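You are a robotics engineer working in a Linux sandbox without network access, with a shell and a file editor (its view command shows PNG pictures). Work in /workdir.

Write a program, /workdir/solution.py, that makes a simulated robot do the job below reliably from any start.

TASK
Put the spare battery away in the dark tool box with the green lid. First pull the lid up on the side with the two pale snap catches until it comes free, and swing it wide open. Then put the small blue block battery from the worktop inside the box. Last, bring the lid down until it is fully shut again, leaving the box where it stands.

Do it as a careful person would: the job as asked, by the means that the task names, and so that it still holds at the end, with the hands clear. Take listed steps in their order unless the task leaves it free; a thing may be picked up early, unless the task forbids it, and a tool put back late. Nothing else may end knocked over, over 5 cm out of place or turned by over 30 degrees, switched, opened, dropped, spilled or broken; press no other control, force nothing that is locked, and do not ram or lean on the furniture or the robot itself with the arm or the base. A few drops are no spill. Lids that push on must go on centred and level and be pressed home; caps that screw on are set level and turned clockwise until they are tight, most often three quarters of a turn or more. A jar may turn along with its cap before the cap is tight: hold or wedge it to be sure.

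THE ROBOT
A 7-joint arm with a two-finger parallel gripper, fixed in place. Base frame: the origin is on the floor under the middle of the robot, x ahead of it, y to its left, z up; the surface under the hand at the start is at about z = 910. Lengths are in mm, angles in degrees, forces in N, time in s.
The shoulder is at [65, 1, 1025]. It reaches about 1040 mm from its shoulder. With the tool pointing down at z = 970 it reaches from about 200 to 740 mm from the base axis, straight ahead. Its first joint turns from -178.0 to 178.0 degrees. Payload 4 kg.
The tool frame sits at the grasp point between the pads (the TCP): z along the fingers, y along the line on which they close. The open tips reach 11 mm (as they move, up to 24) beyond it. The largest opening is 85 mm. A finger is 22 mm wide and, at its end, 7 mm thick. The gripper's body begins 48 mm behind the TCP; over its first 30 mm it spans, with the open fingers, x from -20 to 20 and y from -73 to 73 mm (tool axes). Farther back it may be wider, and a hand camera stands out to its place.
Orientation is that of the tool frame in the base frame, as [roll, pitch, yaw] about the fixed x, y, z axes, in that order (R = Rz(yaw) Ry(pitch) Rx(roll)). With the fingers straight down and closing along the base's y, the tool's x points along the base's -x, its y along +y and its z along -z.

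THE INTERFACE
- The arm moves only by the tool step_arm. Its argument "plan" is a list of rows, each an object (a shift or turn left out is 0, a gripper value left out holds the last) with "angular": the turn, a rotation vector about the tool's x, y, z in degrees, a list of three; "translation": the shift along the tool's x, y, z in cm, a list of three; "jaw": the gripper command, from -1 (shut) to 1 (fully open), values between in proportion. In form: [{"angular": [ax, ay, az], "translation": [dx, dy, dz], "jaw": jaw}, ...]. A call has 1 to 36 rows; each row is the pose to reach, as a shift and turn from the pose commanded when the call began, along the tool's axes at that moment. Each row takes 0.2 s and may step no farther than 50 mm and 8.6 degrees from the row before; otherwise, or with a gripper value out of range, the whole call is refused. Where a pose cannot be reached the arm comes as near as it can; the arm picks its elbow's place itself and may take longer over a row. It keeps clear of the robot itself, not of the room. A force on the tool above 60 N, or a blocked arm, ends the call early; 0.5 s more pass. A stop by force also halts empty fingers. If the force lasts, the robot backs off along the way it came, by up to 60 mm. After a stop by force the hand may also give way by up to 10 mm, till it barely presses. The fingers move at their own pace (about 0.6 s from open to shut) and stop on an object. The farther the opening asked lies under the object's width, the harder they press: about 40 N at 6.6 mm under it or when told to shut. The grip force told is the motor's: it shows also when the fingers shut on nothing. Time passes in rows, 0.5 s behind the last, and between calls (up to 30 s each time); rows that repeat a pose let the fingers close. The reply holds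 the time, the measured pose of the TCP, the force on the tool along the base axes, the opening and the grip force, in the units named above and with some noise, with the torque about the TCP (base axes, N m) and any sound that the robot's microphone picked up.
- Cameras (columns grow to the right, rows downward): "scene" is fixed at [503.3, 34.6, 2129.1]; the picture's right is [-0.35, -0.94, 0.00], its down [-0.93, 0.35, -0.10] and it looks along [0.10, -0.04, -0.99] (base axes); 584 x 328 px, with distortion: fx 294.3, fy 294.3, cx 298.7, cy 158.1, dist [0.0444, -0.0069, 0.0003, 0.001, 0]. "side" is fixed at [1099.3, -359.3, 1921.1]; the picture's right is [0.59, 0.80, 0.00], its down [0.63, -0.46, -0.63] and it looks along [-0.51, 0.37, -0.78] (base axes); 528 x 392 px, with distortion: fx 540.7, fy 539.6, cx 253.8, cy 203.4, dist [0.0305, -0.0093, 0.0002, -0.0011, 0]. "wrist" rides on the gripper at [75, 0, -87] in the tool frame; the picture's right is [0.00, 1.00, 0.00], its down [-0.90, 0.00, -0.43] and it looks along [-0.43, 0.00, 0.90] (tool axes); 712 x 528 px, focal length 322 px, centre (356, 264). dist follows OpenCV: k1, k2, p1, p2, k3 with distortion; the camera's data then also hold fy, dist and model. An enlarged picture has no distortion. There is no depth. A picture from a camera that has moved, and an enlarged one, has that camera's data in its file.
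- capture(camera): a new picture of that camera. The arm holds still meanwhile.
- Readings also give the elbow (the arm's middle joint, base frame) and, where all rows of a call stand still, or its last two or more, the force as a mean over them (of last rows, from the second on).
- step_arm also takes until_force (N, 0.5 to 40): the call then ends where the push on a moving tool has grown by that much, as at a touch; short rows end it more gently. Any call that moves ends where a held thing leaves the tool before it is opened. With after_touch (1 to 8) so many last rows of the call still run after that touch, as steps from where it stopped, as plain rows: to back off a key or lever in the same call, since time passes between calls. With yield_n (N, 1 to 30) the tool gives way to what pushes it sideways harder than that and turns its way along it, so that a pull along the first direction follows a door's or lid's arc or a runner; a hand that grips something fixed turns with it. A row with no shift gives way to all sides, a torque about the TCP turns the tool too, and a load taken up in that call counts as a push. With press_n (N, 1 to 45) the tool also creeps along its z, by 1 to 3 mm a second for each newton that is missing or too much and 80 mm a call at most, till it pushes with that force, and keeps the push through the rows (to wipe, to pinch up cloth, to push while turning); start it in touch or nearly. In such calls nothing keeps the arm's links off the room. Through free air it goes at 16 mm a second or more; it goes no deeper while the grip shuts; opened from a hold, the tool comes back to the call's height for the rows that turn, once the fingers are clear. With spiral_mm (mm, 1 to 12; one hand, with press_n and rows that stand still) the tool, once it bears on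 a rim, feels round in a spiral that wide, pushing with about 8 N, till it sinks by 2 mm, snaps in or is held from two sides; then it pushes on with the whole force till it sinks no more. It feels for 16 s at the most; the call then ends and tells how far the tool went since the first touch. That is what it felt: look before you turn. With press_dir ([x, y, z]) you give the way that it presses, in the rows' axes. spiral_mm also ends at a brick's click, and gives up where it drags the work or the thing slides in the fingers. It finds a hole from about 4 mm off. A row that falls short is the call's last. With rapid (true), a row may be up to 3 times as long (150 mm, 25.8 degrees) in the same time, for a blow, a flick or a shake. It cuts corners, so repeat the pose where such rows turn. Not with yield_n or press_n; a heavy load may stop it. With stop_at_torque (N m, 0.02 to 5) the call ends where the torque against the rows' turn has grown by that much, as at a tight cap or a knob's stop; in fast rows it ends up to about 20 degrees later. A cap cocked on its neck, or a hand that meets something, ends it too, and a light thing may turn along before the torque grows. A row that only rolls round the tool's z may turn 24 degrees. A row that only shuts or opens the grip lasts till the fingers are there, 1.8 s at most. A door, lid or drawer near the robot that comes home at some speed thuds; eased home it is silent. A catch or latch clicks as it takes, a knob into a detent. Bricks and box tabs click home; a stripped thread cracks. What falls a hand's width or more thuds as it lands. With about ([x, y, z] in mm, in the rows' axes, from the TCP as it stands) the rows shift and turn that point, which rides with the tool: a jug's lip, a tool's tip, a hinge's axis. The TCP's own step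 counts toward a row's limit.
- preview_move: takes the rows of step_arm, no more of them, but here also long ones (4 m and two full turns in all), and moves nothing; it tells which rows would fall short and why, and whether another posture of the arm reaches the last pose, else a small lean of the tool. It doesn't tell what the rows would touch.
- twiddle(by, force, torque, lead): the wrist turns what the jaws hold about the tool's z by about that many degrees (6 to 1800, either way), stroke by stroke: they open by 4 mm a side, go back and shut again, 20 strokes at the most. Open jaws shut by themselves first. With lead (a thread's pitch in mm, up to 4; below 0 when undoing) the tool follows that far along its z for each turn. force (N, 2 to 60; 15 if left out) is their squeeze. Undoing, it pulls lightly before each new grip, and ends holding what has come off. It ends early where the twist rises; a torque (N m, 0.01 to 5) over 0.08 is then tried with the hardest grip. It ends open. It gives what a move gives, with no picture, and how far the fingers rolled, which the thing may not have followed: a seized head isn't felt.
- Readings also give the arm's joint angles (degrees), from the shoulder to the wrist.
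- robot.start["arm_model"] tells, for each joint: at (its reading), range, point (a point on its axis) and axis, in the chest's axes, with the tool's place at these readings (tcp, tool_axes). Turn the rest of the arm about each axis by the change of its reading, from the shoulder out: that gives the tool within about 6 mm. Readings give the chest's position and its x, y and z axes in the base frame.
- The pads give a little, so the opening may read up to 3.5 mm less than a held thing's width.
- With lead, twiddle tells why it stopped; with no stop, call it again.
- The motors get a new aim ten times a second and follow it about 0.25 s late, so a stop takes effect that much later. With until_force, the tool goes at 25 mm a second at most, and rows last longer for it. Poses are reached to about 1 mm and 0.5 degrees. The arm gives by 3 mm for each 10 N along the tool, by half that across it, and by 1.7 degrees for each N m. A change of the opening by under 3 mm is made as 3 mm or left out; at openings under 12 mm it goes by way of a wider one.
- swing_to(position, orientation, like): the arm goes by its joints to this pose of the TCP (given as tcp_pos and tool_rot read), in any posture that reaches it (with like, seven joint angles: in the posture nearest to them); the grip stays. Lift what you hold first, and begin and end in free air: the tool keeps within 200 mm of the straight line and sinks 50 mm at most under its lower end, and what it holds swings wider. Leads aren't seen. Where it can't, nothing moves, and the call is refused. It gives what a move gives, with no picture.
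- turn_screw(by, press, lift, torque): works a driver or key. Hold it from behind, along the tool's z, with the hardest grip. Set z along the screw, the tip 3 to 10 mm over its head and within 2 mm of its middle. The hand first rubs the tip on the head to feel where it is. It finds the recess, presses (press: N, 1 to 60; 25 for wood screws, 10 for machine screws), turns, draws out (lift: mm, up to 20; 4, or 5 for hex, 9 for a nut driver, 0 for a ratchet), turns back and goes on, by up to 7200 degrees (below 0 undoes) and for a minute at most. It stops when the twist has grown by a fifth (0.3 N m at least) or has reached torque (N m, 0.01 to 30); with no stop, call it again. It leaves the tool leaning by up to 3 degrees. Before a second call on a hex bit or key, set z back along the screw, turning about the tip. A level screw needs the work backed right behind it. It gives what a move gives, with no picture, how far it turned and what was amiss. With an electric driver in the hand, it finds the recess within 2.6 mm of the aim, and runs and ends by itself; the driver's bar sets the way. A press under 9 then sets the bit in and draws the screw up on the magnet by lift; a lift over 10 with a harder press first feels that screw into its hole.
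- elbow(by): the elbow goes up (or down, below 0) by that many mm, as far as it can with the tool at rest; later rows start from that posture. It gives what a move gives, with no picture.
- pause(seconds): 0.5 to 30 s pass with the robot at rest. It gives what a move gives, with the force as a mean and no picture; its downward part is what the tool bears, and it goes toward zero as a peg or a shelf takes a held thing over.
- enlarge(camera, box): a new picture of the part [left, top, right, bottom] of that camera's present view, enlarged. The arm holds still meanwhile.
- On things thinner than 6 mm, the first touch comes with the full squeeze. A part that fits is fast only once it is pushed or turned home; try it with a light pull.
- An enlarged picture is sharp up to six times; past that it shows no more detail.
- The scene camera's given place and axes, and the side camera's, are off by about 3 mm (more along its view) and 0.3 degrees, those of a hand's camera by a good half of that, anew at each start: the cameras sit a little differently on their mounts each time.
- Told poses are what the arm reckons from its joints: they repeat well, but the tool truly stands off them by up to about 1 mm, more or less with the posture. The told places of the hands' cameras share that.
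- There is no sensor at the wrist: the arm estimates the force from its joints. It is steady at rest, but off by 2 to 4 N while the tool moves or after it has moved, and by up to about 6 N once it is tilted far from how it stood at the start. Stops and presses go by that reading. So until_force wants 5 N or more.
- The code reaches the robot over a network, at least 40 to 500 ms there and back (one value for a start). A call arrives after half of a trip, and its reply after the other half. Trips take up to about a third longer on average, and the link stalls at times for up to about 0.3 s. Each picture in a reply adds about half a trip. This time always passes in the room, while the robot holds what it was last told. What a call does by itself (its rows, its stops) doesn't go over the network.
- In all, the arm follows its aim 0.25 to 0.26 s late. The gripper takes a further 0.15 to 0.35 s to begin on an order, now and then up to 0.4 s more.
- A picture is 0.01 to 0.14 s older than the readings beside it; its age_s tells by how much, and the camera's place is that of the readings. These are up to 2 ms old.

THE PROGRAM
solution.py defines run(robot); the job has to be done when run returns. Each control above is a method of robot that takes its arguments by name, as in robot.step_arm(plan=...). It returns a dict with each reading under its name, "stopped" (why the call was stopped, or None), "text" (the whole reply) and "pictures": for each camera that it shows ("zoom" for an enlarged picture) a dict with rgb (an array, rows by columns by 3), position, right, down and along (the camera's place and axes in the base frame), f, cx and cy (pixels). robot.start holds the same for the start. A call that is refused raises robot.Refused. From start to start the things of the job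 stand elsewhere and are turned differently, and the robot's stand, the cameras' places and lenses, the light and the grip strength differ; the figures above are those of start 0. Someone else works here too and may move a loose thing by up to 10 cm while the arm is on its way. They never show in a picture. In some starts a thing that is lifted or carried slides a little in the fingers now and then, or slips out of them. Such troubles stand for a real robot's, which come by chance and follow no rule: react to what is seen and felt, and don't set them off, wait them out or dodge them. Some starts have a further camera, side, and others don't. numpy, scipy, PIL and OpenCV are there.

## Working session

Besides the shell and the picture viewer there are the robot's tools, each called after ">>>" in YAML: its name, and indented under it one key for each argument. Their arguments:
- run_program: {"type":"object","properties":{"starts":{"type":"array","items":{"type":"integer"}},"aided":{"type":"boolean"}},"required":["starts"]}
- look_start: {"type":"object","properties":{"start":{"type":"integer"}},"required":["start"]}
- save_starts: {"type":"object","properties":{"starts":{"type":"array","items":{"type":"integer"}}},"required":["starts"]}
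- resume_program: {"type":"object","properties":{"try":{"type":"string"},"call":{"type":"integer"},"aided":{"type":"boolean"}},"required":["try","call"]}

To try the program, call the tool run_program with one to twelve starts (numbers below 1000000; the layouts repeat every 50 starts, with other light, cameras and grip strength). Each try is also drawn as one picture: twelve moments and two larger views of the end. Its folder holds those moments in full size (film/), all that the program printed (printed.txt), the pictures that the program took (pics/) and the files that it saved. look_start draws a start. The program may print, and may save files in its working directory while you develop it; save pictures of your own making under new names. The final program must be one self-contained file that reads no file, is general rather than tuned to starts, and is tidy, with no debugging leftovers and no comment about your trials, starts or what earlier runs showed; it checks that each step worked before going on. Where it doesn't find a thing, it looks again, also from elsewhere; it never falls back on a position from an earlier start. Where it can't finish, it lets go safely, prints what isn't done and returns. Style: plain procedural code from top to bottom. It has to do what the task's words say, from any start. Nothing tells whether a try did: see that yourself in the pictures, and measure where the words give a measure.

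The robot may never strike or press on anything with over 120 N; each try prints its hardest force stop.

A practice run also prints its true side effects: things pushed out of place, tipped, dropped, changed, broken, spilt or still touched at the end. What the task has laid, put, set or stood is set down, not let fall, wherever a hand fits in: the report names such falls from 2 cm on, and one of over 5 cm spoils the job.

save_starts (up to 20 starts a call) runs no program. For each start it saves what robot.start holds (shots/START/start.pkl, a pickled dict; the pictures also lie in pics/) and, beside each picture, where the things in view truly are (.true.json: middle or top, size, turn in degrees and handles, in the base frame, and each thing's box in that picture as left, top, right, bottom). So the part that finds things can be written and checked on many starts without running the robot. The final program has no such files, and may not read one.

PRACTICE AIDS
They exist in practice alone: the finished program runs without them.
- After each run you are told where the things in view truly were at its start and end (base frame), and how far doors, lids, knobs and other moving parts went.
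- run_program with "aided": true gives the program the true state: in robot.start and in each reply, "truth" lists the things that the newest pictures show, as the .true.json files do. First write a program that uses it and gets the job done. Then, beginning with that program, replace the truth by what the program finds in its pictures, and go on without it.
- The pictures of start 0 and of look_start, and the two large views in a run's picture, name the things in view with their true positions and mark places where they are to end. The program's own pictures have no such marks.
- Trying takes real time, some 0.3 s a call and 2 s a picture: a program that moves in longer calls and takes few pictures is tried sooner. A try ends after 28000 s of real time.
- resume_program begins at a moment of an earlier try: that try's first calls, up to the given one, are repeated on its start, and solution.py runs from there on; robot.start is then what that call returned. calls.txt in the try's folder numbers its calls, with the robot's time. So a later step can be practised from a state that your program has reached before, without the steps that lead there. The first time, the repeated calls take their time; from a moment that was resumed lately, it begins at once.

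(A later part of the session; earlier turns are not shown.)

```bash
cd /workdir && cat src/g_job.py
```

```text
# ---------------------------------------------------------------- finding things

def survey(job):
    """Finds the kitchen roll and the box from high up, from several places if need be."""
    for swivel in (0, -20, 25, -35, 0):
        travel(job, SURVEY + swivel * np.eye(7)[0])
        pictures = [snapshot(job), snapshot(job, "scene")]
        roll, box = see_roll(pictures), see_shut_box(pictures)
        if roll is not None and box is not None:
            job["roll"], job["box"] = roll, box
            return True
    return False


def look_at_box(job, lean):
    """Measures the box and its lid from above, leaning so far toward its +y side; gives the picture."""
    box = job["box"]
    corners = on_lid(box, np.array(list(itertools.product((-200, 200), (-FACE, FACE), (RIM, LID_TOP)))))
    picture = look(job, corners, 450, Z + lean * box_frame(box)[1][:, 1])
    seen = see_box(picture, box)
    if seen is None:
        return None
    job["box"] = seen
    return picture


def find_catches(job):
    """Turns the box frame so that its y points to the side with the two pale catches."""
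    nearer = np.sign(box_frame(job["box"])[1][:, 1] @ (0.6 * Y - X))
    votes = 0
    for side in (1, -1, 1, 1, -1, 1):
        picture = look_at_box(job, side * nearer)
        votes += 0 if picture is None else catch_votes(picture, job["box"])
        if abs(votes) >= 2:
            break
    job["box"][2] += 180 * (votes < 0)
    return votes != 0


def check_box(job):
    """Finds out where box and lid now stand: roughly from overhead before the arm moves, then closely."""
    for lean in (0.6, 0, 1, -0.5):
        rough = moved_box(snapshot(job, "scene"), job["box"])
        job["box"] = job["box"] if rough is None else rough
        if look_at_box(job, lean) is not None:
            return True
    return False


def find_battery(job):
    """Looks for the battery where it was last, then all round the box. Gives its pose and the picture."""
    origin, axes = box_frame(job["box"])
    front = job["roll"][0] - 250
    around = [[front, 150], [front, -150], [front + 200, 150], *(origin[:2] + side * 200 * axes[:2, 1] for side in (1, -1)),
              origin[:2], [front, 450], [front + 250, 450], [front + 100, job["roll"][1] + 80]]
    aims = [(place, 240) for place in (spot_battery(job, snapshot(job, "scene"))[0], job["battery"]) if place is not None]
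    for aim, distance in aims + [(np.append(place, WORKTOP), 480) for place in around]:
        for _ in range(3):
            picture = look(job, aim, distance, Z)
            (aim, outline), distance = spot_battery(job, picture), 240
            if aim is None:
                break
            job["battery"] = aim
            well_seen = np.linalg.norm(aim - picture["position"]) < 400 and unhidden(picture, outline).all()
            battery = well_seen and see_battery(job, picture)
            if battery:
                return battery, picture
    return None, None


def free_spots(job, battery):
    """Bare places on the worktop that the open lid does not overhang, each with its cost."""
    origin, _ = box_frame(job["box"])
    picture = look(job, battery["foot"] + 80 * unit((battery["foot"] - origin) * (1, 1, 0) - 150 * X), 480, Z)
    feet = battery["foot"] * (1, 1, 0) + WORKTOP * Z + np.mgrid[-300:301:30, -300:301:30, 0:1].reshape(3, -1).T
    ground = feet[:, None] + np.mgrid[-56:57:4, -56:57:4, 0:1].reshape(3, -1).T
    column = feet[:, None] + np.arange(40, 340, 30)[:, None] * Z
    room = np.minimum(box_gap(job["box"], WIDE, column), room_gap(job, column + 100 * Z)).min(1)
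    bare = unhidden(picture, project(picture, ground)).all(1) & ~dark(picture, ground).any(1)
    costs = np.linalg.norm(feet - battery["foot"], axis=1) / 40 + (130 - room).clip(0) / 4
    costs += (120 - worktop_margin(job, feet)).clip(0) / 10
    usable = np.flatnonzero(bare & (room > 60) & (worktop_margin(job, feet) > 50))
    return [(feet[i], costs[i]) for i in usable[np.argsort(costs[usable])][:10]]


# ---------------------------------------------------------------- the lid

def follow_lid(job, grip, start, end):
    """Takes the gripping hand round the hinge, slowly at both ends."""
    way = np.sign(end - start) * min(5, abs(end - start) / 3)
    for first, last, pace in ((start, start + way, 4), (start + way, end - way, 15), (end - way, end, 3)):
        angles = np.linspace(first, last, int(abs(last - first) / 3) + 2)[1:]
        if not move(job, [grip_pose(job["box"], grip, angle) for angle in angles], pace):
            return False
    return True


def hand_angle(job, grip):
    """The lid's angle that goes with the way the hand now stands in this grip."""
    swung = box_frame(job["box"])[1].T @ job["pose"][1] @ grip["pose"][1].T
    return np.degrees(np.arctan2(swung[2, 1], swung[1, 1]))


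def press_home(job, grip):
    """Presses the gripped lid on to the box; tells whether it went all the way down."""
    level = grip_pose(job["box"], grip, 0)
    move(job, [grip_pose(job["box"], grip, 5 * SHUT)], 2, until_force=14)
    lowest = job["reply"]["tcp_pos"][2]
    move(job, [level], 3)
    return lowest < level[0][2] + 0.5


def swing_lid(job, grip, joints, end):
    """Grips the lid, takes it to the angle and lets it go; tells whether it got there in the hand."""
    box, start = job["box"], job["box"][3]
    set_opening(job, grip["open"])
    if not travel(job, joints) or moved_box(snapshot(job, "scene"), box) is not None:
        return False
    # The lip is shallow: aim a little past it, so that the fingers come right up to the lid's wall.
    box[:2] -= 3 * (lid_frame(box, start)[1] @ unit(grip["out"]))[:2]
    aim = grip_pose(box, grip, start)
    move(job, [aim], 3, until_force=14)
    held = np.linalg.norm(job["pose"][0] - aim[0]) < 5 and -4 < set_opening(job, 0) - grip["width"] < 7
    job["click"] = False
    swung = held and follow_lid(job, grip, start, end)
    if held and not swung and job["width"] > grip["width"] - 4:
        follow_lid(job, grip, hand_angle(job, grip), start)
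    seated = swung and (end != SHUT or job["click"] or press_home(job, grip))
    angle = hand_angle(job, grip)
    set_opening(job, grip["open"])
    move(job, [grip_pose(box, grip, angle, 1)], 4)
    box[3] = max(angle, 0)
    grip["cost"] += 0 if swung else 4
    return swung and (seated or job["click"])


def plan_lid(job, end):
    """One grip for the whole way if there is a good one, else one as far as the angle at which the lid stands."""
    start, middle = job["box"][3], job["balance"]
    whole = plan_swing(job, start, end)
    if not (whole and whole[0] >= 5) and min(start, end) + 10 < middle < max(start, end) - 10:
        first, second = plan_swing(job, start, middle), plan_swing(job, middle, end)
        if first and second and (not whole or min(first[0], second[0]) > whole[0] + 3):
            return first[1], first[2], middle
    return whole and (whole[1], whole[2], end)


def lid_is_open(job):
    return job["box"][3] > widest_angle(job) - 7


def work_lid(job, shut):
    """Opens the lid wide or shuts it, and goes on until a look confirms it."""
    for _ in range(8):
        plan = plan_lid(job, SHUT if shut else widest_angle(job) - 2)
        reached = plan[2] if plan and swing_lid(job, *plan) else None
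        if not check_box(job):
            break
        if (reached == SHUT and job["box"][3] == 0) if shut else lid_is_open(job):
            return True
        if reached == job["balance"]:
            job["balance"] -= np.clip((job["box"][3] - reached) / 10, -2, 2)
    return False


# ---------------------------------------------------------------- the battery

def lift_inward(job, above):
    """Lifts the load just over the trivets and takes it in from the worktop's edge, or else to the pose above."""
    (place, axes), shape, best = job["pose"], moving_shape(job), (-np.inf, [above])
    slanting = max(90 - worktop_margin(job, place), 0)
    for bearing, stretch in itertools.product(range(-120, 121, 30), (0, 35, 70, 105)):
        way = place + 44 * Z + np.linspace(0, stretch, 8)[:, None] * heading(bearing)
        knee = way[0] + min(stretch, slanting) * heading(bearing)
        score = min(worktop_margin(job, way[-1]), 130) - stretch / 5
        if score <= best[0]:
            continue
        joints, reached = inverse(job["arm"], (way, axes), np.tile(job["joints"], (8, 1)), 8)
        rising = np.linspace(place, knee, 6)[1:, None] + shape @ axes.T
        if (reached.all() and posture_gap(job, joints, shape)[0].min() > 12
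                and box_gap(job["box"], job["box"][3], rising).min() > 6):
            best = score, [(knee, axes), (way[-1], axes)]
    move(job, best[1], 8)


def pick_up(job, battery, grasp, joints):
    """Takes the battery and lifts it, after a last look to see that it still lies as it did."""
    set_opening(job, grasp["open"])
    if not travel(job, joints):
        return False
    picture = snapshot(job)
    place, seen = spot_battery(job, picture)[0], see_battery(job, picture) or battery
    if (place is None or np.linalg.norm((place - battery["foot"])[:2]) > 20
            or seen["size"][2] != battery["size"][2] or seen["foot"][2] != battery["foot"][2]
            or abs((seen["yaw"] - battery["yaw"] + 90) % 180 - 90) > 12):
        return False
    battery = seen
    above, near, aim = (battery_pose(battery["foot"], grasp["height"], grasp["width"], grasp["bearing"],
                                     grasp["pitch"], back) for back in (80, 35, 0))
    if move(job, [above, near], 15):
        move(job, [aim], 3, until_force=10)
    if np.linalg.norm(job["pose"][0] - aim[0]) < 8 and -4.5 < set_opening(job, 0) - grasp["width"] < 5:
        job["load"] = (battery_corners(battery) - aim[0]) @ aim[1]
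        lift_inward(job, above)
    else:
        set_opening(job, grasp["open"])
    if job["load"] is None and job["pose"][0][2] < near[0][2]:
        move(job, [near], 8)
    return job["load"] is not None


def lower_and_release(job, grasp, pose):
    """Lowers the battery till it is felt to rest at about this pose and lets it go; tells whether it did."""
    above, (place, axes) = job["pose"], pose
    move(job, [(place - 22 * axes[:, 2], axes)], 12)
    for _ in range(3):
        if job["load"] is not None and (place - job["pose"][0]) @ axes[:, 2] > 10:
            move(job, [(place + 6 * axes[:, 2], axes)], 2, until_force=8)
    laid, job["load"] = job["load"] is not None, None
    set_opening(job, grasp["open"])
    move(job, [above], 10)
    return laid


def carry_battery(job, battery, plan, spots):
    """Takes the battery to the best of the spots, or else puts it back; tells whether it was set down."""
    _, grasp, joints = plan
    pick_up(job, battery, grasp, joints)
    for places in (spots, spots, [(battery["foot"], 0)]):
        onward = job["load"] is not None and plan_setting_down(job, grasp, places)
        if onward and travel(job, onward[3]):
            job["battery"] = onward[1]
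            return lower_and_release(job, grasp, onward[2][-1])
    return False


def stow_battery(job):
    """Opens the lid and lays the battery in the box. Gives what is not done, if anything."""
    laid = False
    for attempts_left in range(14, -1, -1):
        battery, picture = find_battery(job)
        if battery is None:
            return "the battery was not found"
        inside = in_box(job["box"], battery["foot"])
        if (inside and laid) or not attempts_left:
            break
        opened = job if lid_is_open(job) else dict(job, box=np.append(job["box"][:3], widest_angle(job)))
        spots = box_spots(job)
        plan = plan_picking(opened, battery, picture, spots) or plan_picking(opened, battery, picture, spots)
        if inside and not plan:
            break
        if not plan:
            # The open lid leaves no room over the battery, so it first goes to a free place.
            if job["box"][3] > 0 and not work_lid(job, shut=True):
                return "the lid could not be taken out of the way of the battery"
            spots = free_spots(job, battery)
            plan = plan_picking(job, battery, picture, spots)
        elif not lid_is_open(job):
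            if not work_lid(job, shut=False):
                return "the lid could not be opened"
            continue
        laid = plan and carry_battery(job, battery, plan, spots)
        if job["load"] is not None:
            return "the battery could not be brought to the box"
    return None if inside else "the battery is not in the box"


def let_go(job):
    """Puts down what the hand still holds, straight below, and draws the hand back."""
    if job["load"] is not None:
        above = job["pose"]
        move(job, [(above[0] * (1, 1, 0) + WORKTOP * Z, above[1])], 4, until_force=8)
        job["load"] = None
        set_opening(job, job["width"] + 18)
        move(job, [above], 10)
    travel(job, SURVEY)


def do_job(job):
    place, axes = job["pose"]
    move(job, [(place + 60 * Z, turn(Y, -8) @ axes), (place + 170 * Z, turn(Y, -35) @ axes)], 30)
    if not survey(job):
        return "the tool box was not found"
    if not find_catches(job):
        return "the side with the catches was not found"
    return stow_battery(job) or (None if work_lid(job, shut=True) else "the battery is in the box, but the lid is not shut")


def run(robot):
    job = {"robot": robot, "arm": read_arm(robot.start), "dice": np.random.default_rng(0), "grips": lid_grips(),
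           "roll": None, "box": None, "battery": None, "load": None, "click": False, "balance": BALANCE}
    note(job, robot.start)
    try:
        undone = do_job(job)
    except robot.Refused as refusal:
        undone = f"the robot refused a move ({refusal})"
    let_go(job)
    print(f"Not done: {undone}." if undone else "Done: the battery is in the tool box and the lid is shut.")
```

```bash
cd /workdir && cat src/d_seeing.py src/f_battery.py
```

```text
# ---------------------------------------------------------------- seeing

def project(picture, points):
    """Pixel places of points in a picture; what lies behind the camera lands far outside it."""
    local = (points - np.array(picture["position"])) @ np.array([picture[k] for k in ("right", "down", "along")]).T
    x, y = np.moveaxis(local[..., :2] / local[..., 2:].clip(1), -1, 0)
    k1, k2 = picture.get("dist", (0, 0))[:2]
    square = (x * x + y * y).clip(max=2)
    bend = 1 + k1 * square + k2 * square ** 2
    return np.stack([picture["cx"] + picture["f"] * x * bend,
                     picture["cy"] + picture.get("fy", picture["f"]) * y * bend], axis=-1) - 0.5


def at_height(picture, pixels, height):
    """Where the rays through these pixels meet a level plane."""
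    x = (pixels[..., 0] + 0.5 - picture["cx"]) / picture["f"]
    y = (pixels[..., 1] + 0.5 - picture["cy"]) / picture.get("fy", picture["f"])
    bend = 1 + picture.get("dist", (0,))[0] * (x * x + y * y) * 0.9
    rays = np.stack([x / bend, y / bend, np.ones_like(x)], -1) @ [picture[k] for k in ("right", "down", "along")]
    return picture["position"] + rays * (height - picture["position"][2]) / rays[..., 2:].clip(max=-0.01)


def colours(picture):
    """The picture, smoothed, and scaled so that the pale worktop is 1 in each colour."""
    rgb = cv2.GaussianBlur(np.asarray(picture["rgb"], np.float32), (0, 0), 0.7)
    some = rgb[::4, ::4].reshape(-1, 3)
    pale = some[(some[:, 1] < 1.12 * some[:, 0]) & (some[:, 0] < 1.35 * some[:, 1]) & (some.max(1) < 252)]
    if len(pale) < 100:
        return rgb / 180
    return rgb / np.median(pale[pale.sum(1) >= np.quantile(pale.sum(1), 0.75)], axis=0).clip(60)


def unhidden(picture, pixels):
    """Which pixels lie in the part of the hand's picture that the fingers never cover."""
    height, width = np.shape(picture["rgb"])[:2]
    return ((pixels > 2) & (pixels < (width - 3, 0.55 * height))).all(-1)


def patches(mask, least):
    """The outlines of the mask's connected parts of at least that many pixels."""
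    found = cv2.findContours(mask.astype(np.uint8), cv2.RETR_EXTERNAL, cv2.CHAIN_APPROX_NONE)[0]
    return [outline[:, 0] for outline in found if cv2.contourArea(outline) >= least]


def hull_sides(corners):
    """The outward normals of the corners' convex hull, and how far out each side lies."""
    hull = np.array(corners, float)[cv2.convexHull(np.array(corners, np.float32), returnPoints=False)[:, 0]]
    normals = unit((np.roll(hull, -1, axis=0) - hull)[:, ::-1] * (1, -1))
    return normals, (hull * normals).sum(1)


def beyond_hull(pixels, corners):
    """How far each pixel lies outside the convex hull of the corners; inside counts below zero."""
    normals, offsets = hull_sides(corners)
    return (pixels @ normals.T - offsets).max(1)


def sample(image, pixels):
    places = np.reshape(pixels, (len(pixels), -1, 2)).astype(np.float32)
    values = cv2.remap(np.ascontiguousarray(image), places, None, cv2.INTER_LINEAR, borderMode=cv2.BORDER_REPLICATE)
    return values.reshape(np.shape(pixels)[:-1] + np.shape(image)[2:])


def sharp_edge(picture, outline):
    """The convex stretches of a patch's outline, each pixel moved to where the colour changes fastest."""
    outline = outline.astype(float)
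    normals, offsets = hull_sides(outline)
    depth = outline @ normals.T - offsets
    framed = (outline > 3).all(1) & (outline < np.array(np.shape(picture["rgb"])[1::-1]) - 4).all(1)
    keep = framed & (depth.max(1) > -3)
    if not keep.any():
        return np.zeros((0, 2))
    steps = np.arange(-3.5, 4.6, 0.5)
    lines = outline[keep, None] + steps[:, None] * normals[depth.argmax(1)][keep, None]
    change = np.linalg.norm(np.gradient(sample(colours(picture), lines), axis=1), axis=2)
    weights = (change - 0.6 * change.max(1, keepdims=True)).clip(0) + 1e-9
    return (lines * weights[..., None]).sum(1) / weights.sum(1, keepdims=True)


def lid_outline(picture, share):
    """Pixels on the rim of the largest green patch. Green under this share of the strongest is left out."""
    red, green, blue = cv2.split(colours(picture))
    excess = green - np.maximum(red, blue)
    mask = excess > 0.022 + 0.07 * green
    if mask.any():
        mask &= excess > share * np.quantile(excess[mask], 0.9)
    mask = cv2.morphologyEx(mask.astype(np.uint8), cv2.MORPH_OPEN, np.ones((3, 3)))
    outlines = patches(mask, 500)
    if not outlines:
        return np.zeros((0, 2))
    outline = max(outlines, key=lambda o: excess[cv2.fillPoly(np.zeros_like(mask), [o], 1) & mask > 0].sum())
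    return sharp_edge(picture, outline)[::3]


def lid_shape():
    """Points on the lid in its own frame: a block with rounded corners and shoulders."""
    cos, sin = np.cos(np.linspace(0, np.pi / 2, 5)), np.sin(np.linspace(0, np.pi / 2, 5))
    levels = [(0, 0)] + list(zip(11 - 9 * cos, 38 + 16 * sin))
    quarter = np.array([[186.3 - inset + 13.5 * c, 90.3 - inset + 13.5 * s, RIM + z]
                        for inset, z in levels for c, s in zip(cos, sin)])
    return np.vstack([quarter * (x, y, 1) for x in (1, -1) for y in (1, -1)])


def on_lid(box, points, angle=None):
    origin, axes = lid_frame(box, box[3] if angle is None else angle)
    return origin + points @ axes.T


def lid_views(pictures, share):
    views = [(picture, lid_outline(picture, share)) for picture in pictures]
    return [view for view in views if len(view[1]) >= 20]


def fit_box(views, guess, known=None):
    """The box that best explains the lid's outlines, and how well it does so, from 0 to 1.

    A guess with the lid shut keeps it shut. The box leaves a known place only for a clearly better fit.
    """
    shape = lid_shape()

    def misses(box):
        return np.concatenate([beyond_hull(outline, project(picture, on_lid(box, shape))) for picture, outline in views])

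    def residuals(free):
        box = np.append(free, guess[len(free):])
        return misses(box) if known is None else np.append(misses(box), [(box - known)[:3] * (0.5, 0.5, 2)] * 15)

    free = np.array(guess[:4 if guess[3] else 3], float)
    for scale in (8, 1):
        free = least_squares(residuals, free, loss="cauchy", f_scale=scale, x_scale=[3, 3, 1, 1][:len(free)],
                             ftol=1e-4, max_nfev=30).x
    box = np.append(free, guess[len(free):])
    explained = np.exp(-(misses(box) / 2.5) ** 2)
    rim = sum(cv2.arcLength(cv2.convexHull(project(picture, on_lid(box, shape)).astype(np.float32)), True)
              for picture, _ in views)
    return box, explained.sum() / max(len(explained), rim / 5)


def see_shut_box(pictures):
    """The shut box, found with no idea of where it is; its catches may be on either long side."""
    fits = []
    for views in (lid_views(pictures, 0), lid_views(pictures, MIRRORED)):
        for picture, outline in views:
            middle, _, yaw = cv2.minAreaRect(at_height(picture, outline, LID_TOP - 15)[:, :2].astype(np.float32))
            fits += [fit_box(views, [*middle, yaw + quarter, 0]) for quarter in (0, 90)]
    box, support = max(fits, key=lambda fit: fit[1], default=(None, 0))
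    return box if support > 0.45 else None


def see_box(picture, known):
    """The box near where it was, with its lid at any angle."""
    fits = [fit_box(views, [*known[:3], angle], known if angle else None)
            for views in (lid_views([picture], 0), lid_views([picture], MIRRORED)) if views
            for angle in (0, 35, BALANCE, WIDE)]
    box, support = max((fit for fit in fits if fit[0][3] == 0 or AJAR < fit[0][3] < WIDE + 8), default=(None, 0),
                       key=lambda fit: fit[1] - min(np.linalg.norm((fit[0] - known)[:3]), 40) / 200)
    return np.append(box[:3], min(box[3], WIDE)) if support > 0.6 else None


def moved_box(picture, box):
    """The box anew if green shows well outside where the lid should be; what the arm hides does not count."""
    pixel = np.linalg.norm(on_lid(box, RIM * Z) - picture["position"]) / picture["f"]
    outline = lid_outline(picture, MIRRORED)
    if np.sum(pixel * beyond_hull(outline, project(picture, on_lid(box, lid_shape()))) > 20) <= 6:
        return None
    seen = see_box(picture, box)
    return seen if seen is not None and np.linalg.norm((seen - box) * (1, 1, 3, 3)) > 15 else None


def catch_votes(picture, box):
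    """Votes for the catches being on the box's +y side: two for seeing them, one for a bare other side."""
    origin, axes = box_frame(box)
    eye = (picture["position"] - origin) @ axes
    facing, grey, contrasts = np.sign(eye[1]), colours(picture).mean(2), []
    for end in (1, -1):
        wall = np.array([[[end * x, facing * (FACE + 4), RIM + z] for x in along for z in (-10, -6, -2, 2, 6)]
                         for along in ((110, 120, 130), (55, 65, 75))])
        pixels = project(picture, on_lid(box, wall))
        if facing * unit(eye - wall[0, 7])[1] > 0.17 and unhidden(picture, pixels).all():
            catch, beside = np.median(sample(grey, pixels), axis=1)
            contrasts.append(catch / beside)
    if contrasts and max(contrasts) > 1.9:
        return 2 * facing
    return -facing if len(contrasts) == 2 and max(contrasts) < 1.4 else 0


def roll_likeness(picture, places):
    """How much the picture looks like the white roll on its black pole and foot at each place."""
    grey = colours(picture).mean(2)
    around = np.array([heading(angle) for angle in range(0, 360, 20)])

    def greys(points):
        return sample(grey, project(picture, places[:, None] + points))

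    top = np.quantile(greys(np.vstack([r * around + ROLL_TOP * Z for r in (36, 53)])), 0.3, axis=1)
    beside = np.median(greys(67 * around + ROLL_TOP * Z), axis=1)
    pole = greys(np.linspace(ROLL_TOP, POLE_TOP - 10, 8)[:, None] * Z).mean(1)
    foot = np.sort(greys(73 * around + (WORKTOP + 12) * Z), axis=1)[:, :7].mean(1)
    return np.minimum(top - pole, top - foot) + (top - beside).clip(-0.15, 0.15)


def see_roll(pictures):
    middle = np.array([700.0, 0.0, 0.0])
    for reach, step in (((300, 700), 8), ((10, 10), 2)):
        grid = np.mgrid[-reach[0]:reach[0] + 1:step, -reach[1]:reach[1] + 1:step, 0:1].reshape(3, -1).T
        likeness = np.mean([roll_likeness(picture, middle + grid).clip(0) for picture in pictures], axis=0)
        middle = middle + grid[np.argmax(likeness)]
    return middle[:2] if likeness.max() > 0.3 else None


def spot_battery(job, picture):
    """Place and outline of the largest teal patch that lies on the worktop and is no larger than the battery."""
    red, green, blue = cv2.split(colours(picture))
    bluish = ((blue - red > 0.05 + 0.13 * blue) & (blue > green)).astype(np.uint8)
    teal = (blue - red > 0.05 + 0.33 * blue) & (green - red > 0.02 + 0.15 * blue)
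    spots = []
    for outline in patches(cv2.morphologyEx(bluish, cv2.MORPH_CLOSE, np.ones((5, 5))), 15):
        if teal[cv2.fillPoly(np.zeros_like(bluish), [outline], 1) > 0].mean() < 0.15:
            continue
        places = at_height(picture, outline, WORKTOP + 10)
        area = cv2.contourArea(cv2.convexHull(places[:, :2].astype(np.float32)))
        if 200 < area < 4000 and worktop_margin(job, places.mean(0)) > -15:
            spots.append((area, places.mean(0), outline))
    return max(spots, key=lambda spot: spot[0])[1:] if spots else (None, None)


def battery_corners(battery):
    corners = np.array(list(itertools.product((-0.5, 0.5), (-0.5, 0.5), (0, 1)))) * battery["size"]
    return battery["foot"] + corners @ turn(Z, battery["yaw"]).T


def see_battery(job, picture):
    """The battery as it lies on any of its faces, or None where the picture does not show all of it."""
    place, outline = spot_battery(job, picture)
    if place is None or len(outline) < 40:
        return None
    edge = outline[beyond_hull(outline, outline) > -1.5]
    pixel = np.linalg.norm(place - picture["position"]) / picture["f"]

    def battery(free, size, floor):
        return {"foot": np.append(free[:2], floor), "yaw": free[2], "size": size}

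    def misses(free, size, floor):
        corners = project(picture, battery_corners(battery(free, size, floor)))
        return pixel * np.append(beyond_hull(edge, corners) + 0.5, [(beyond_hull(corners, edge) - 1.5).clip(0)] * 8)

    floors = [BOX_FLOOR if in_box(job["box"], place) else WORKTOP]
    if floors == [WORKTOP] and dark(picture, place + 36 * np.array([heading(a) for a in range(0, 360, 15)])).mean() > 0.4:
        floors.append(TRIVET_TOP)
    best = 2.2, None
    for order, floor in itertools.product(([0, 1, 2], [0, 2, 1], [1, 2, 0]), floors):
        size = BATTERY[order]
        middle, _, yaw = cv2.minAreaRect(at_height(picture, edge, floor + size[2] / 2)[:, :2].astype(np.float32))
        for quarter in (0, 90):
            fit = least_squares(misses, [*middle, yaw + quarter], args=(size, floor), loss="soft_l1", max_nfev=20)
            miss = np.abs(fit.fun).mean() + 0.15 * (order[2] != 2)
            best = min(best, (miss, battery(fit.x, size, floor)), key=lambda pair: pair[0])
    return best[1]


def dark(picture, points):
    """Which of the points fall on something dark, as trivets and the hob are."""
    return sample(colours(picture).mean(2), project(picture, points)) < 0.35

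# ---------------------------------------------------------------- ways to hold the battery

def battery_pose(foot, height, width, bearing, pitch, back=0.0):
    """The tool's pose round a battery that stands on this point, the fingers pitched toward the bearing."""
    axes = turn(Z, bearing) @ turn(Y, -pitch) @ tool_axes(-Z, -Y)
    past_middle = (height / 2 - 3 - 11 * abs(np.sin(np.radians(pitch)))) / np.cos(np.radians(pitch))
    return foot + height / 2 * Z + (past_middle - tip_reach(width) - back) * axes[:, 2], axes


def plan_entry(job, foot, grasp, bearing, back):
    """How much room the hand has on a straight way in, with the poses on that way."""
    poses = [battery_pose(foot, grasp["height"], grasp["width"], bearing, grasp["pitch"], part)
             for part in np.linspace(back, 0, 7)]
    places, axes = np.array([pose[0] for pose in poses]), np.array([pose[1] for pose in poses])
    fingers = places[:, None] + finger_points(grasp["open"]) @ poses[0][1].T
    angle = job["box"][3]
    return min(hand_gap(job, angle, (places, axes), hand_points(grasp["open"])).min(),
               box_gap(job["box"], angle, fingers).min()), poses


def box_spots(job):
    """Places on the box's floor, each with its cost."""
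    origin, axes = box_frame(job["box"])
    return [(origin + axes @ (along, across, BOX_FLOOR), abs(along) / 40)
            for along in range(-120, 121, 40) for across in (0, 15)]


def plan_setting_down(job, grasp, spots):
    """The best of the spots for this grasp to lay the battery on: the poses in, and the first posture."""
    ways, best = [], None
    for (foot, cost), bearing in itertools.product(spots, job["box"][2] + np.arange(0, 360, 45)):
        rise = RIM + 25 - foot[2] if in_box(job["box"], foot) else 50
        gap, poses = plan_entry(job, foot, grasp, bearing, rise / np.cos(np.radians(grasp["pitch"])))
        stretch = max(np.linalg.norm(place - WRIST_LENGTH * tool[:, 2] - job["arm"]["points"][1])
                      for place, tool in poses)
        turning = Rotation.from_matrix(job["pose"][1].T @ poses[0][1]).magnitude()
        if gap > 6 and stretch < 720:
            ways.append((min(gap, 20) - cost - max(stretch - 620, 0) / 10 - 2 * turning
                         + min(worktop_margin(job, poses[0][0]), 30) / 4, foot, poses))
    for score, foot, poses in sorted(ways, key=lambda way: -way[0])[:14]:
        if best and best[0] > score + 12:
            break
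        joints, spare = posture_for(job, poses, [job["box"][3]] * len(poses))
        if joints is not None:
            score += min(spare, 12) - np.abs(joints - job["joints"]) @ JOINT_LEVERS / 250
            best = best if best and best[0] > score else (score, foot, poses, joints)
    return best


def crowding(picture, battery, pose, opening):
    """The share of the open fingers' footprint that falls on other things than the bare worktop."""
    fingers = pose[0] + finger_points(opening + 6) @ pose[1].T
    low = fingers[fingers[:, 2] < CLUTTER]
    points = np.vstack([low, low * (1, 1, 0) + WORKTOP * Z])
    apart = beyond_hull(project(picture, points), project(picture, battery_corners(battery))) > 6
    return np.mean(dark(picture, points) & apart) if len(low) else 0.0


def plan_picking(job, battery, picture, spots):
    """The best grasp of the battery that can also lay it on one of the spots, with its first posture."""
    ways, best = [], None
    for quarter, pitch in itertools.product(range(4), (0, 15, 30, 45, -15, -30)):
        width = battery["size"][1 - quarter % 2]
        grasp = {"height": battery["size"][2], "width": width, "open": width + 18, "pitch": pitch,
                 "bearing": battery["yaw"] + 90 * quarter}
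        gap, poses = plan_entry(job, battery["foot"], grasp, grasp["bearing"], 80)
        if gap > 4:
            ways.append((min(gap, 15) - 60 * crowding(picture, battery, poses[-1], grasp["open"]) - width / 3
                         - abs(pitch - 10) / 8 + min(worktop_margin(job, poses[0][0]), 30) / 4, grasp, poses))
    for score, grasp, poses in sorted(ways, key=lambda way: -way[0]):
        if best and best[0] > score + 42:
            break
        joints, spare = posture_for(job, poses, [job["box"][3]] * len(poses))
        if joints is None:
            continue
        onward = plan_setting_down(dict(job, joints=joints, pose=poses[0]), grasp, spots)
        if onward and (not best or score + min(spare, 12) + onward[0] > best[0]):
            best = score + min(spare, 12) + onward[0], grasp, joints
    return best
```

```bash
cd /workdir && cat dev/trace.py dev/mkt.sh dev/tr.sh; ls; ls tries 2>/dev/null | tail -30; ls dev
```

```text
# ---- development tracing
import pickle,time as _t
np.set_printoptions(precision=1,suppress=True,linewidth=200)
_J={}; _LOG=[]; _OUT=open('trace.txt','w')
def _p(*a): print(*a,file=_OUT,flush=True)
def _short(v):
        if 'rgb' in v: return '<pic>'
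        if 'robot' in v: return ''
        if 'name' in v: return str(v['name'])
        return '{'+' '.join(f'{k}={_short(x)}' for k,x in v.items())+'}'
    if isinstance(v,np.ndarray): return str(v) if v.size<=7 else '<arr>'
    if isinstance(v,(list,tuple)): return '('+' '.join(_short(x) for x in v)+')' if len(v)<=4 else f'<{len(v)}>'
    if isinstance(v,(float,np.floating)): return f'{v:.1f}'
    return str(v)
def _truth(job):
    if 'truth' not in job['robot'].start: return ''
    th={t['name']:t for t in job['robot'].capture(camera='scene')['truth']}
    return 'TRUE lid %s box %s %s bat %s'%(th.get('tool box lid',{}).get('now'),th.get('tool box',{}).get('centre'),th.get('tool box',{}).get('yaw'),[th.get('new battery',{}).get(k) for k in('centre','yaw','tilt')])
_depth=[0]
def _wrap(name,tr=False,args=True):
    f=globals()[name]
    def g(*a,**k):
        t=_t.process_time(); _depth[0]+=1
        try: r=f(*a,**k)
        finally: _depth[0]-=1
        job=a[0] if isinstance(a[0],dict) and 'robot' in a[0] else None
        _p(' '*_depth[0]+name,_short(a) if args else '','->',_short(r),f'[{_t.process_time()-t:.1f}s]',('box %s'%job['box']+' '+_truth(job)) if tr else '')
        return r
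    globals()[name]=g
for _n in 'see_box see_shut_box see_roll catch_votes moved_box see_battery plan_picking plan_lid plan_swing free_spots hand_angle'.split(): _wrap(_n)
for _n in 'swing_lid check_box find_battery pick_up lower_and_release work_lid find_catches'.split(): _wrap(_n,True,False)
_travel=travel
def travel(job,goal):
    n=_J.get('n',0); r=_travel(job,goal); _p(' '*_depth[0]+'travel',r,_J['n']-n,'calls',job['pose'][0],goal.round()); return r
_note=note
def note(job,reply,aim=None):
    _note(job,reply,aim); _J['n']=_J.get('n',0)+1; tx=reply.get('text','')
    extra=' | '.join(l for l in tx.split('\n') if l.split(':')[0] not in ('time_s','tcp_pos','tool_rot','wrist_force','ft_torque','width','gripper_force','joint angles','elbow','chest position','chest axes','mean force',"joints allow a turn about the tool's z of") and l.strip())
    if _J['n']>1 and (reply.get('stopped') or extra or reply['gripper_force']>3): _p(' '*_depth[0]+'   . t',reply['time_s'],reply['tcp_pos'],'w',reply['width'],'F',reply['wrist_force'],reply.get('stopped') or '',extra[:200])
_snapshot=snapshot
def snapshot(job,camera='wrist'):
    pic=_snapshot(job,camera); _LOG.append(dict(pic=dict(pic),camera=camera,box=None if job['box'] is None else job['box'].copy(),roll=job['roll'],pose=job['pose'])); _p(' '*_depth[0]+'picture',len(_LOG)-1,camera); return pic
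_run=run
def run(robot):
    try: _run(robot)
    finally: pickle.dump(_LOG,open('out.pkl','wb'))
#!/bin/bash
cd /workdir
cat src/*.py dev/trace.py > solution.py
#!/bin/bash
# brief view of traces
for d in "$@"; do echo "== $d"; grep -E 'swing_lid|plan_lid|pick_up|lower_and|stopped|reach|heard|left the|see_b.*-> None|travel False|free_spots|moved_box.*-> \[' $d/trace.txt | sed -E 's/; the commanded pose.*//; s/ \[[0-9.]+s\]//; s/, 971.0//; s/\.0\b//g; s/ +/ /g; s/\(<pic> [^)]*\)//; s/^( ?pick_up -> \w+|lower_and_release -> \w+).* bat /\1 /; s/(swing_lid.*) bat .*/\1/; s/plan_lid \( [-0-9.]+\) -> \((\([^)]*\)) \[.*\]/plan \1/; s/stopped in row ([0-9]+): the force on the tool changed.*/touch r\1/; s/the held thing left the tool.*/SLIP/' | cut -c1-${W:-130}; done
dev
pics
runs
shots
solution.py
src
start0
a.png
aid.py
b.png
bat.py
bt.py
bundle.py
bundle2.py
cal.py
cover.py
cs.py
data.py
e1.py
e2.py
e3.py
e4.py
e5.py
e6.py
f1.py
fake.py
feas.py
g1.py
g2.py
gr.py
grid.py
kin.py
layouts.pkl
lib.py
m_scene0.png
m_scene1.png
m_side0.png
mk.sh
mkt.sh
mont.py
ns.py
offs.py
ov.py
plan0.py
ptest.py
rect.py
rt.py
s1.py
shape.py
show.py
summ.py
t.png
t2.png
top.py
tr.sh
trace.py
vb.py
vis.py
why.py
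why2.py
wire.py
```

```bash
cd /workdir && ls runs | tail -40; d=$(ls -d runs/025*20); grep -vE 'picture|travel' $d/trace.txt | cut -c1-220 | head -120
```

```text
016_start26
016_start27
016_start28
016_start29
017_start7
018_start7
019_start0
020_start0
021_start1
021_start12
021_start18
021_start2
021_start4
021_start7
022_start18
023_start1
023_start10
023_start11
023_start17
023_start22
023_start25
023_start26
023_start9
024_start13
024_start14
024_start15
024_start16
024_start3
024_start5
024_start6
024_start8
025_start19
025_start20
025_start21
025_start23
025_start24
025_start27
025_start28
025_start29
025_start3
see_roll ((<pic> <pic>)) -> [ 728. -456.] [0.2s] 
see_shut_box ((<pic> <pic>)) -> [ 682.5 -118.9   30.8    0. ] [0.2s] 
 see_box (<pic> [ 682.5 -118.9   30.8    0. ]) -> [ 679.4 -118.7   30.9    0. ] [0.1s] 
 catch_votes (<pic> [ 679.4 -118.7   30.9    0. ]) -> -1.0 [0.0s] 
 see_box (<pic> [ 679.4 -118.7   30.9    0. ]) -> [ 684.2 -120.9   30.8    0. ] [0.1s] 
 catch_votes (<pic> [ 684.2 -120.9   30.8    0. ]) -> 0 [0.0s] 
 see_box (<pic> [ 684.2 -120.9   30.8    0. ]) -> [ 675.8 -121.    30.8    0. ] [0.1s] 
 catch_votes (<pic> [ 675.8 -121.    30.8    0. ]) -> -1.0 [0.0s] 
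find_catches  -> True [0.7s] box [ 675.8 -121.   210.8    0. ] TRUE lid -0.0 box [682.0, -122.0, 971.0] 31.0 bat [[408.0, 166.0, 918.0], -18.0, 0]
 see_battery ( <pic>) -> {foot=[405.3 168.3 910. ] yaw=161.7 size=[45.5 26.  17. ]} [0.1s] 
find_battery  -> ({foot=[405.3 168.3 910. ] yaw=161.7 size=[45.5 26.  17. ]} <pic>) [0.4s] box [ 675.8 -121.   210.8    0. ] TRUE lid -0.0 box [682.0, -122.0, 971.0] 31.0 bat [[408.0, 166.0, 918.0], -18.0, 0]
plan_picking ( {foot=[405.3 168.3 910. ] yaw=161.7 size=[45.5 26.  17. ]} <pic> <14>) -> (54.2 {height=17.0 width=26.0 open=44.0 pitch=15 bearing=161.7} [ 13.1  23.6  -5.4  84.3  -6.7  84.4 144.9]) [0.7s] 
  plan_swing ( 0.0 103.0) -> (6.5 (-72, 35, 1, -35.0) [-43.1  60.1   1.6  32.7 122.  -93.9  -6.3]) [1.5s] 
 plan_lid ( 103.0) -> ((-72, 35, 1, -35.0) [-43.1  60.1   1.6  32.7 122.  -93.9  -6.3] 103.0) [1.5s] 
  moved_box (<pic> [ 675.8 -121.   210.8    0. ]) -> None [0.0s] 
     . t 95.8 [700.0, -247.1, 1051.7] w 10.6 F [-0.4, -0.5, 0.3]  
     . t 97.8 [698.9, -245.6, 1067.1] w 9.9 F [-0.3, -0.4, -4.8]  
     . t 99.5 [696.5, -238.2, 1098.8] w 0.0 F [0.1, 2.1, -3.4] stopped in row 3: the held thing left the tool; the commanded pose is now the measured one heard: click | stopped in row 3: the held thing left the tool; the
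  hand_angle ( (-72, 35, 1, -35.0)) -> 12.8 [0.0s] 
 swing_lid  -> False [2.0s] box [ 674.3 -118.4  210.8   12.8] TRUE lid -0.0 box [681.0, -114.0, 971.0] 31.0 bat [[408.0, 166.0, 918.0], -18.0, 0]
  moved_box (<pic> [ 674.3 -118.4  210.8   12.8]) -> None [0.0s] 
  see_box (<pic> [ 674.3 -118.4  210.8   12.8]) -> [ 681.4 -112.   210.8    0. ] [0.1s] 
 check_box  -> True [0.2s] box [ 681.4 -112.   210.8    0. ] TRUE lid -0.0 box [681.0, -114.0, 971.0] 31.0 bat [[408.0, 166.0, 918.0], -18.0, 0]
  plan_swing ( 0.0 103.0) -> (3.7 (-72, 42, 1, -35.0) [-49.5  72.1 -86.   21.9  29.7  93.  147.4]) [2.6s] 
  plan_swing ( 0.0 69.0) -> (5.1 (-72, 42, 1, -35.0) [-41.   62.   -1.8  23.3 130.9 -96.7 -16.2]) [1.6s] 
  plan_swing ( 69.0 103.0) -> (19.5 (-45, 0, 1, -6) [-30.1  34.    3.9  37.  128.9 -97.5  42.7]) [0.2s] 
 plan_lid ( 103.0) -> ((-72, 42, 1, -35.0) [-49.5  72.1 -86.   21.9  29.7  93.  147.4] 103.0) [4.4s] 
  moved_box (<pic> [ 681.4 -112.   210.8    0. ]) -> None [0.0s] 
     . t 151.3 [707.7, -237.5, 1052.2] w 15.2 F [-2.8, 2.1, -0.3]  
     . t 153.3 [706.5, -235.8, 1068.7] w 13.9 F [-1.6, -1.5, -5.6]  
     . t 160.5 [565.4, 2.3, 1258.8] w 11.2 F [-5.0, 7.1, 2.5]  
     . t 163.4 [554.6, 19.2, 1252.6] w 0.0 F [-2.1, 8.6, -1.8] stopped in row 8: the held thing left the tool; the commanded pose is now the measured one stopped in row 8: the held thing left the tool; the commanded pose
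  hand_angle ( (-72, 42, 1, -35.0)) -> 102.9 [0.0s] 
 swing_lid  -> False [2.3s] box [ 679.9 -109.4  210.8  102.9] TRUE lid 105.0 box [687.0, -107.0, 971.0] 30.0 bat [[408.0, 166.0, 918.0], -18.0, 0]
  moved_box (<pic> [ 679.9 -109.4  210.8  102.9]) -> None [0.0s] 
  see_box (<pic> [ 679.9 -109.4  210.8  102.9]) -> [ 684.3 -106.8  209.6  104.9] [0.1s] 
 check_box  -> True [1.8s] box [ 684.3 -106.8  209.6  104.9] TRUE lid 105.0 box [687.0, -107.0, 971.0] 30.0 bat [[408.0, 166.0, 918.0], -18.0, 0]
work_lid  -> True [12.3s] box [ 684.3 -106.8  209.6  104.9] TRUE lid 105.0 box [687.0, -107.0, 971.0] 30.0 bat [[408.0, 166.0, 918.0], -18.0, 0]
 see_battery ( <pic>) -> {foot=[404.4 166.4 910. ] yaw=162.0 size=[45.5 26.  17. ]} [0.1s] 
find_battery  -> ({foot=[404.4 166.4 910. ] yaw=162.0 size=[45.5 26.  17. ]} <pic>) [0.9s] box [ 684.3 -106.8  209.6  104.9] TRUE lid 105.0 box [687.0, -107.0, 971.0] 30.0 bat [[408.0, 166.0, 918.0], -18.0, 0]
plan_picking ( {foot=[404.4 166.4 910. ] yaw=162.0 size=[45.5 26.  17. ]} <pic> <14>) -> (54.9 {height=17.0 width=26.0 open=44.0 pitch=15 bearing=162.0} [-11.9  30.2 -46.2  83.5   9.9  84.7 128.3]) [0.6s] 
 see_battery ( <pic>) -> {foot=[404.5 166.3 910. ] yaw=162.2 size=[45.5 26.  17. ]} [0.1s] 
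    . t 210.8 [409.7, 164.6, 938.8] w 26.1 F [-0.1, 1.4, -2.0]  
    . t 214.8 [514.5, 164.2, 982.6] w 26.1 F [-0.6, -0.3, -3.1]  
pick_up  -> True [0.2s] box [ 684.3 -106.8  209.6  104.9] TRUE lid 105.0 box [687.0, -107.0, 971.0] 30.0 bat [[513.0, 164.0, 962.0], -18.0, 0]
   . t 218.8 [521.4, 146.7, 987.2] w 26.1 F [1.0, 0.6, -3.7]  
   . t 220.0 [529.0, 148.1, 1031.8] w 26.1 F [1.2, 0.8, -2.3]  
   . t 222.3 [522.8, 218.6, 1181.2] w 26.1 F [-0.5, 2.3, -2.9]  
   . t 224.0 [587.2, 149.8, 1263.1] w 26.1 F [0.2, 2.9, -2.1]  
   . t 225.7 [619.6, 66.1, 1363.4] w 26.1 F [-0.5, 4.3, -3.2]  
   . t 227.3 [648.7, -116.1, 1167.5] w 26.1 F [1.4, 4.1, -3.0]  
   . t 228.5 [617.3, -163.9, 1087.2] w 26.1 F [0.4, 2.6, -3.1]  
   . t 230.1 [607.4, -147.4, 1043.2] w 26.1 F [-0.4, 1.1, -0.1]  
   . t 231.6 [620.1, -152.4, 1048.1] w 26.1 F [1.0, 2.1, 0.0]  
   . t 232.9 [611.4, -148.8, 1087.5] w 26.1 F [-0.5, 2.7, -2.5]  
    . t 235.9 [639.6, -131.6, 963.8] w 26.1 F [-1.2, 2.2, -1.4]  
    . t 239.8 [645.3, -129.3, 942.5] w 26.1 F [-0.9, 1.7, 0.4] stopped in row 15: the force on the tool changed by as much as was asked; the commanded pose now lies on the row's line, as far along as the tool got stopped
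lower_and_release  -> True [0.0s] box [ 684.3 -106.8  209.6  104.9] TRUE lid 105.0 box [687.0, -107.0, 971.0] 30.0 bat [[645.0, -128.0, 922.0], -150.0, 0]
 see_battery ( <pic>) -> {foot=[ 645.9 -125.6  914. ] yaw=29.6 size=[45.5 26.  17. ]} [0.1s] 
find_battery  -> ({foot=[ 645.9 -125.6  914. ] yaw=29.6 size=[45.5 26.  17. ]} <pic>) [0.2s] box [ 684.3 -106.8  209.6  104.9] TRUE lid 105.0 box [687.0, -107.0, 971.0] 30.0 bat [[645.0, -128.0, 922.0], -150.0, 0]
  plan_swing ( 104.9 -0.7) -> (2.5 (-76, 35, 1, -35.0) [ -2.1 -10.4 -18.5 127.3 129.2  30.4  53. ]) [3.3s] 
  plan_swing ( 104.9 69.0) -> (20.0 (-40, 0, 1, -6) [  -0.2    2.6    0.3   76.3  -10.1   59.9 -142.7]) [0.1s] 
  plan_swing ( 69.0 -0.7) -> (2.5 (-76, 35, 1, -35.0) [ 12.7  -1.4  31.9  99.7 134.2 -25.4  33.5]) [2.6s] 
 plan_lid ( -0.7) -> ((-76, 35, 1, -35.0) [ -2.1 -10.4 -18.5 127.3 129.2  30.4  53. ] -0.7) [6.0s] 
  moved_box (<pic> [ 684.3 -106.8  209.6  104.9]) -> None [0.0s] 
     . t 279.2 [558.1, 26.5, 1249.3] w 11.9 F [-1.1, 2.8, -0.5]  
     . t 281.2 [566.5, 12.1, 1254.9] w 11.6 F [-3.8, 6.7, -1.8]  
     . t 288.3 [703.8, -235.4, 1063.2] w 10.9 F [-2.1, 1.3, -4.5]  
     . t 290.7 [704.6, -236.8, 1051.7] w 10.6 F [-3.9, 1.2, 3.9]  heard: click
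  hand_angle ( (-76, 35, 1, -35.0)) -> -0.7 [0.0s] 
 swing_lid  -> True [2.0s] box [ 684.7 -107.4  209.6    0. ] TRUE lid -0.0 box [686.0, -105.0, 971.0] 29.0 bat [[644.0, -125.0, 922.0], -151.0, 0]
  moved_box (<pic> [ 684.7 -107.4  209.6    0. ]) -> None [0.0s] 
  see_box (<pic> [ 684.7 -107.4  209.6    0. ]) -> [ 686.5 -104.1  209.     0. ] [0.1s] 
 check_box  -> True [0.3s] box [ 686.5 -104.1  209.     0. ] TRUE lid -0.0 box [686.0, -105.0, 971.0] 29.0 bat [[644.0, -125.0, 922.0], -151.0, 0]
work_lid  -> True [8.3s] box [ 686.5 -104.1  209.     0. ] TRUE lid -0.0 box [686.0, -105.0, 971.0] 29.0 bat [[644.0, -125.0, 922.0], -151.0, 0]
```

```bash
cd /workdir && for d in runs/02[0-5]_start*; do echo -n "$d "; grep -E '^find_catches' $d/trace.txt | sed -E 's/ bat .*//; s/find_catches  -> True \[[0-9.]+s\] //' ; done; cat dev/vis.py; cat dev/data.py | head -50
```

```text
runs/020_start0 box [782.1 -93.3 167.    0. ] TRUE lid -0.0 box [784.0, -90.0, 971.0] -13.0
runs/021_start1 box [778.6 -85.3 196.6   0. ] TRUE lid -0.0 box [780.0, -86.0, 971.0] 16.0
runs/021_start12 box [528.1 -39.3 184.6   0. ] TRUE lid -0.0 box [529.0, -40.0, 971.0] 5.0
runs/021_start18 box [ 824.3 -171.2  192.2    0. ] TRUE lid -0.0 box [824.0, -171.0, 971.0] 12.0
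runs/021_start2 box [ 682.9 -107.7  184.8    0. ] TRUE lid -0.0 box [680.0, -106.0, 971.0] 5.0
runs/021_start4 box [ 496.4 -239.9   80.     0. ] TRUE lid -0.0 box [500.0, -240.0, 971.0] -100.0
runs/021_start7 box [ 825.1 -143.9   12.8    0. ] TRUE lid -0.0 box [824.0, -146.0, 971.0] -167.0
runs/022_start18 runs/023_start1 box [778.6 -85.2 196.6   0. ] TRUE lid -0.0 box [780.0, -86.0, 971.0] 16.0
runs/023_start10 box [ 487.9 -168.9   95.1    0. ] TRUE lid -0.0 box [491.0, -167.0, 971.0] -85.0
runs/023_start11 box [ 751.5 -148.5  344.4    0. ] TRUE lid -0.0 box [752.0, -150.0, 971.0] 164.0
runs/023_start17 box [ 745.1 -115.4   30.1    0. ] TRUE lid -0.0 box [741.0, -114.0, 971.0] -150.0
runs/023_start22 box [ 727.  -206.5  196.5    0. ] TRUE lid -0.0 box [725.0, -208.0, 971.0] 17.0
runs/023_start25 box [ 767.2 -156.9  175.1    0. ] TRUE lid -0.0 box [766.0, -160.0, 971.0] -5.0
runs/023_start26 box [ 667.4 -148.8  345.4    0. ] TRUE lid -0.0 box [667.0, -150.0, 971.0] 165.0
runs/023_start9 box [ 668.5 -151.9   25.7    0. ] TRUE lid -0.0 box [668.0, -155.0, 971.0] -154.0
runs/024_start13 box [ 705.5 -203.4    3.7    0. ] TRUE lid -0.0 box [707.0, -200.0, 971.0] -176.0
runs/024_start14 box [ 548.5 -117.1  188.1    0. ] TRUE lid -0.0 box [548.0, -117.0, 971.0] 8.0
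runs/024_start15 box [ 864.9 -151.1  178.9    0. ] TRUE lid -0.0 box [862.0, -151.0, 971.0] -1.0
runs/024_start16 box [758.1 -94.7 336.5   0. ] TRUE lid -0.0 box [757.0, -95.0, 971.0] 156.0
runs/024_start3 box [587.3 -70.6 314.6   0. ] TRUE lid -0.0 box [585.0, -70.0, 971.0] 135.0
runs/024_start5 box [ 749.2 -145.5  152.7    0. ] TRUE lid -0.0 box [751.0, -143.0, 971.0] -27.0
runs/024_start6 box [ 795.5 -159.9  332.     0. ] TRUE lid -0.0 box [796.0, -158.0, 971.0] 152.0
runs/024_start8 box [ 657.8 -224.   168.5    0. ] TRUE lid -0.0 box [659.0, -225.0, 971.0] -12.0
runs/025_start19 box [645.   24.  178.5   0. ] TRUE lid -0.0 box [642.0, 23.0, 971.0] -1.0
runs/025_start20 box [ 675.8 -121.   210.8    0. ] TRUE lid -0.0 box [682.0, -122.0, 971.0] 31.0
runs/025_start21 box [785.4 -55.8 345.5   0. ] TRUE lid -0.0 box [788.0, -61.0, 971.0] 165.0
runs/025_start23 box [811.5 -97.9   5.1   0. ] TRUE lid -0.0 box [811.0, -94.0, 971.0] -175.0
runs/025_start24 box [ 601.1 -219.5  165.3    0. ] TRUE lid -0.0 box [604.0, -221.0, 971.0] -15.0
runs/025_start27 box [ 774.8 -110.3  359.4    0. ] TRUE lid -0.0 box [772.0, -107.0, 971.0] 180.0
runs/025_start28 box [ 558.9 -177.6  190.3    0. ] TRUE lid -0.0 box [557.0, -175.0, 971.0] 10.0
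runs/025_start29 box [ 598.9 -172.5  202.9    0. ] TRUE lid -0.0 box [599.0, -173.0, 971.0] 23.0
runs/025_start3 box [585.7 -67.7 314.7   0. ] TRUE lid -0.0 box [585.0, -70.0, 971.0] 135.0
# usage: vis.py RUN cols scale idx...   overlays the lid outline (red) and the model (yellow)
import sys,pickle,glob
exec(''.join(open(f).read() for f in sorted(glob.glob('/workdir/src/*.py'))))
L=pickle.load(open(sys.argv[1]+'/out.pkl','rb')); cols=int(sys.argv[2]); W=int(sys.argv[3]); tiles=[]
for i in map(int,sys.argv[4:]):
    e=L[i]; pic=e['pic']; im=np.array(pic['rgb'])[...,::-1].copy(); s=W/im.shape[1]
    im=cv2.resize(im,None,fx=s,fy=s,interpolation=cv2.INTER_CUBIC)
    if e['box'] is not None:
        h=cv2.convexHull(((project(pic,on_lid(e['box'],lid_shape()))+.5)*s).astype(np.int32)); cv2.polylines(im,[h],True,(0,255,255),1)
    for p in lid_outline(pic,MIRRORED): cv2.circle(im,tuple(((p+.5)*s).astype(int)),1,(0,0,255),-1)
    cv2.putText(im,str(i),(5,20),0,0.7,(0,255,255),2)
    t=np.zeros((int(W*.75),W,3),np.uint8); t[:im.shape[0]]=im[:t.shape[0]]; tiles.append(t)
while len(tiles)%cols: tiles.append(tiles[0]*0)
cv2.imwrite('/workdir/dev/t.png',np.vstack([np.hstack(tiles[k:k+cols]) for k in range(0,len(tiles),cols)]))
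exec(open('/workdir/dev/fake.py').read())
D={}
for f in sorted(glob.glob('/workdir/runs/01[456]_*/out.pkl')):
    i=int(f.split('start')[1].split('/')[0]); D[i]={e['tag']:e for e in pickle.load(open(f,'rb'))}
D=dict(sorted(D.items()))
def TB(i): return tbox(list(Ls[i]['th'].values()))
def TR(i):
    b=TB(i); return np.array(ROLLS[min(ROLLS,key=lambda k:np.hypot(*(b[:2]-k)))],float)
def sheet(tiles,cols,out='/workdir/dev/t.png'):
    tiles=list(tiles)
    while len(tiles)%cols: tiles.append(tiles[0]*0)
    cv2.imwrite(out,np.vstack([np.hstack(tiles[k:k+cols]) for k in range(0,len(tiles),cols)]))
def bgr(pic,label=''):
    im=np.array(pic['rgb'])[...,::-1].copy(); cv2.putText(im,str(label),(5,20),0,0.7,(0,255,255),2); return imgrep: runs/022_start18/trace.txt: No such file or directory
```

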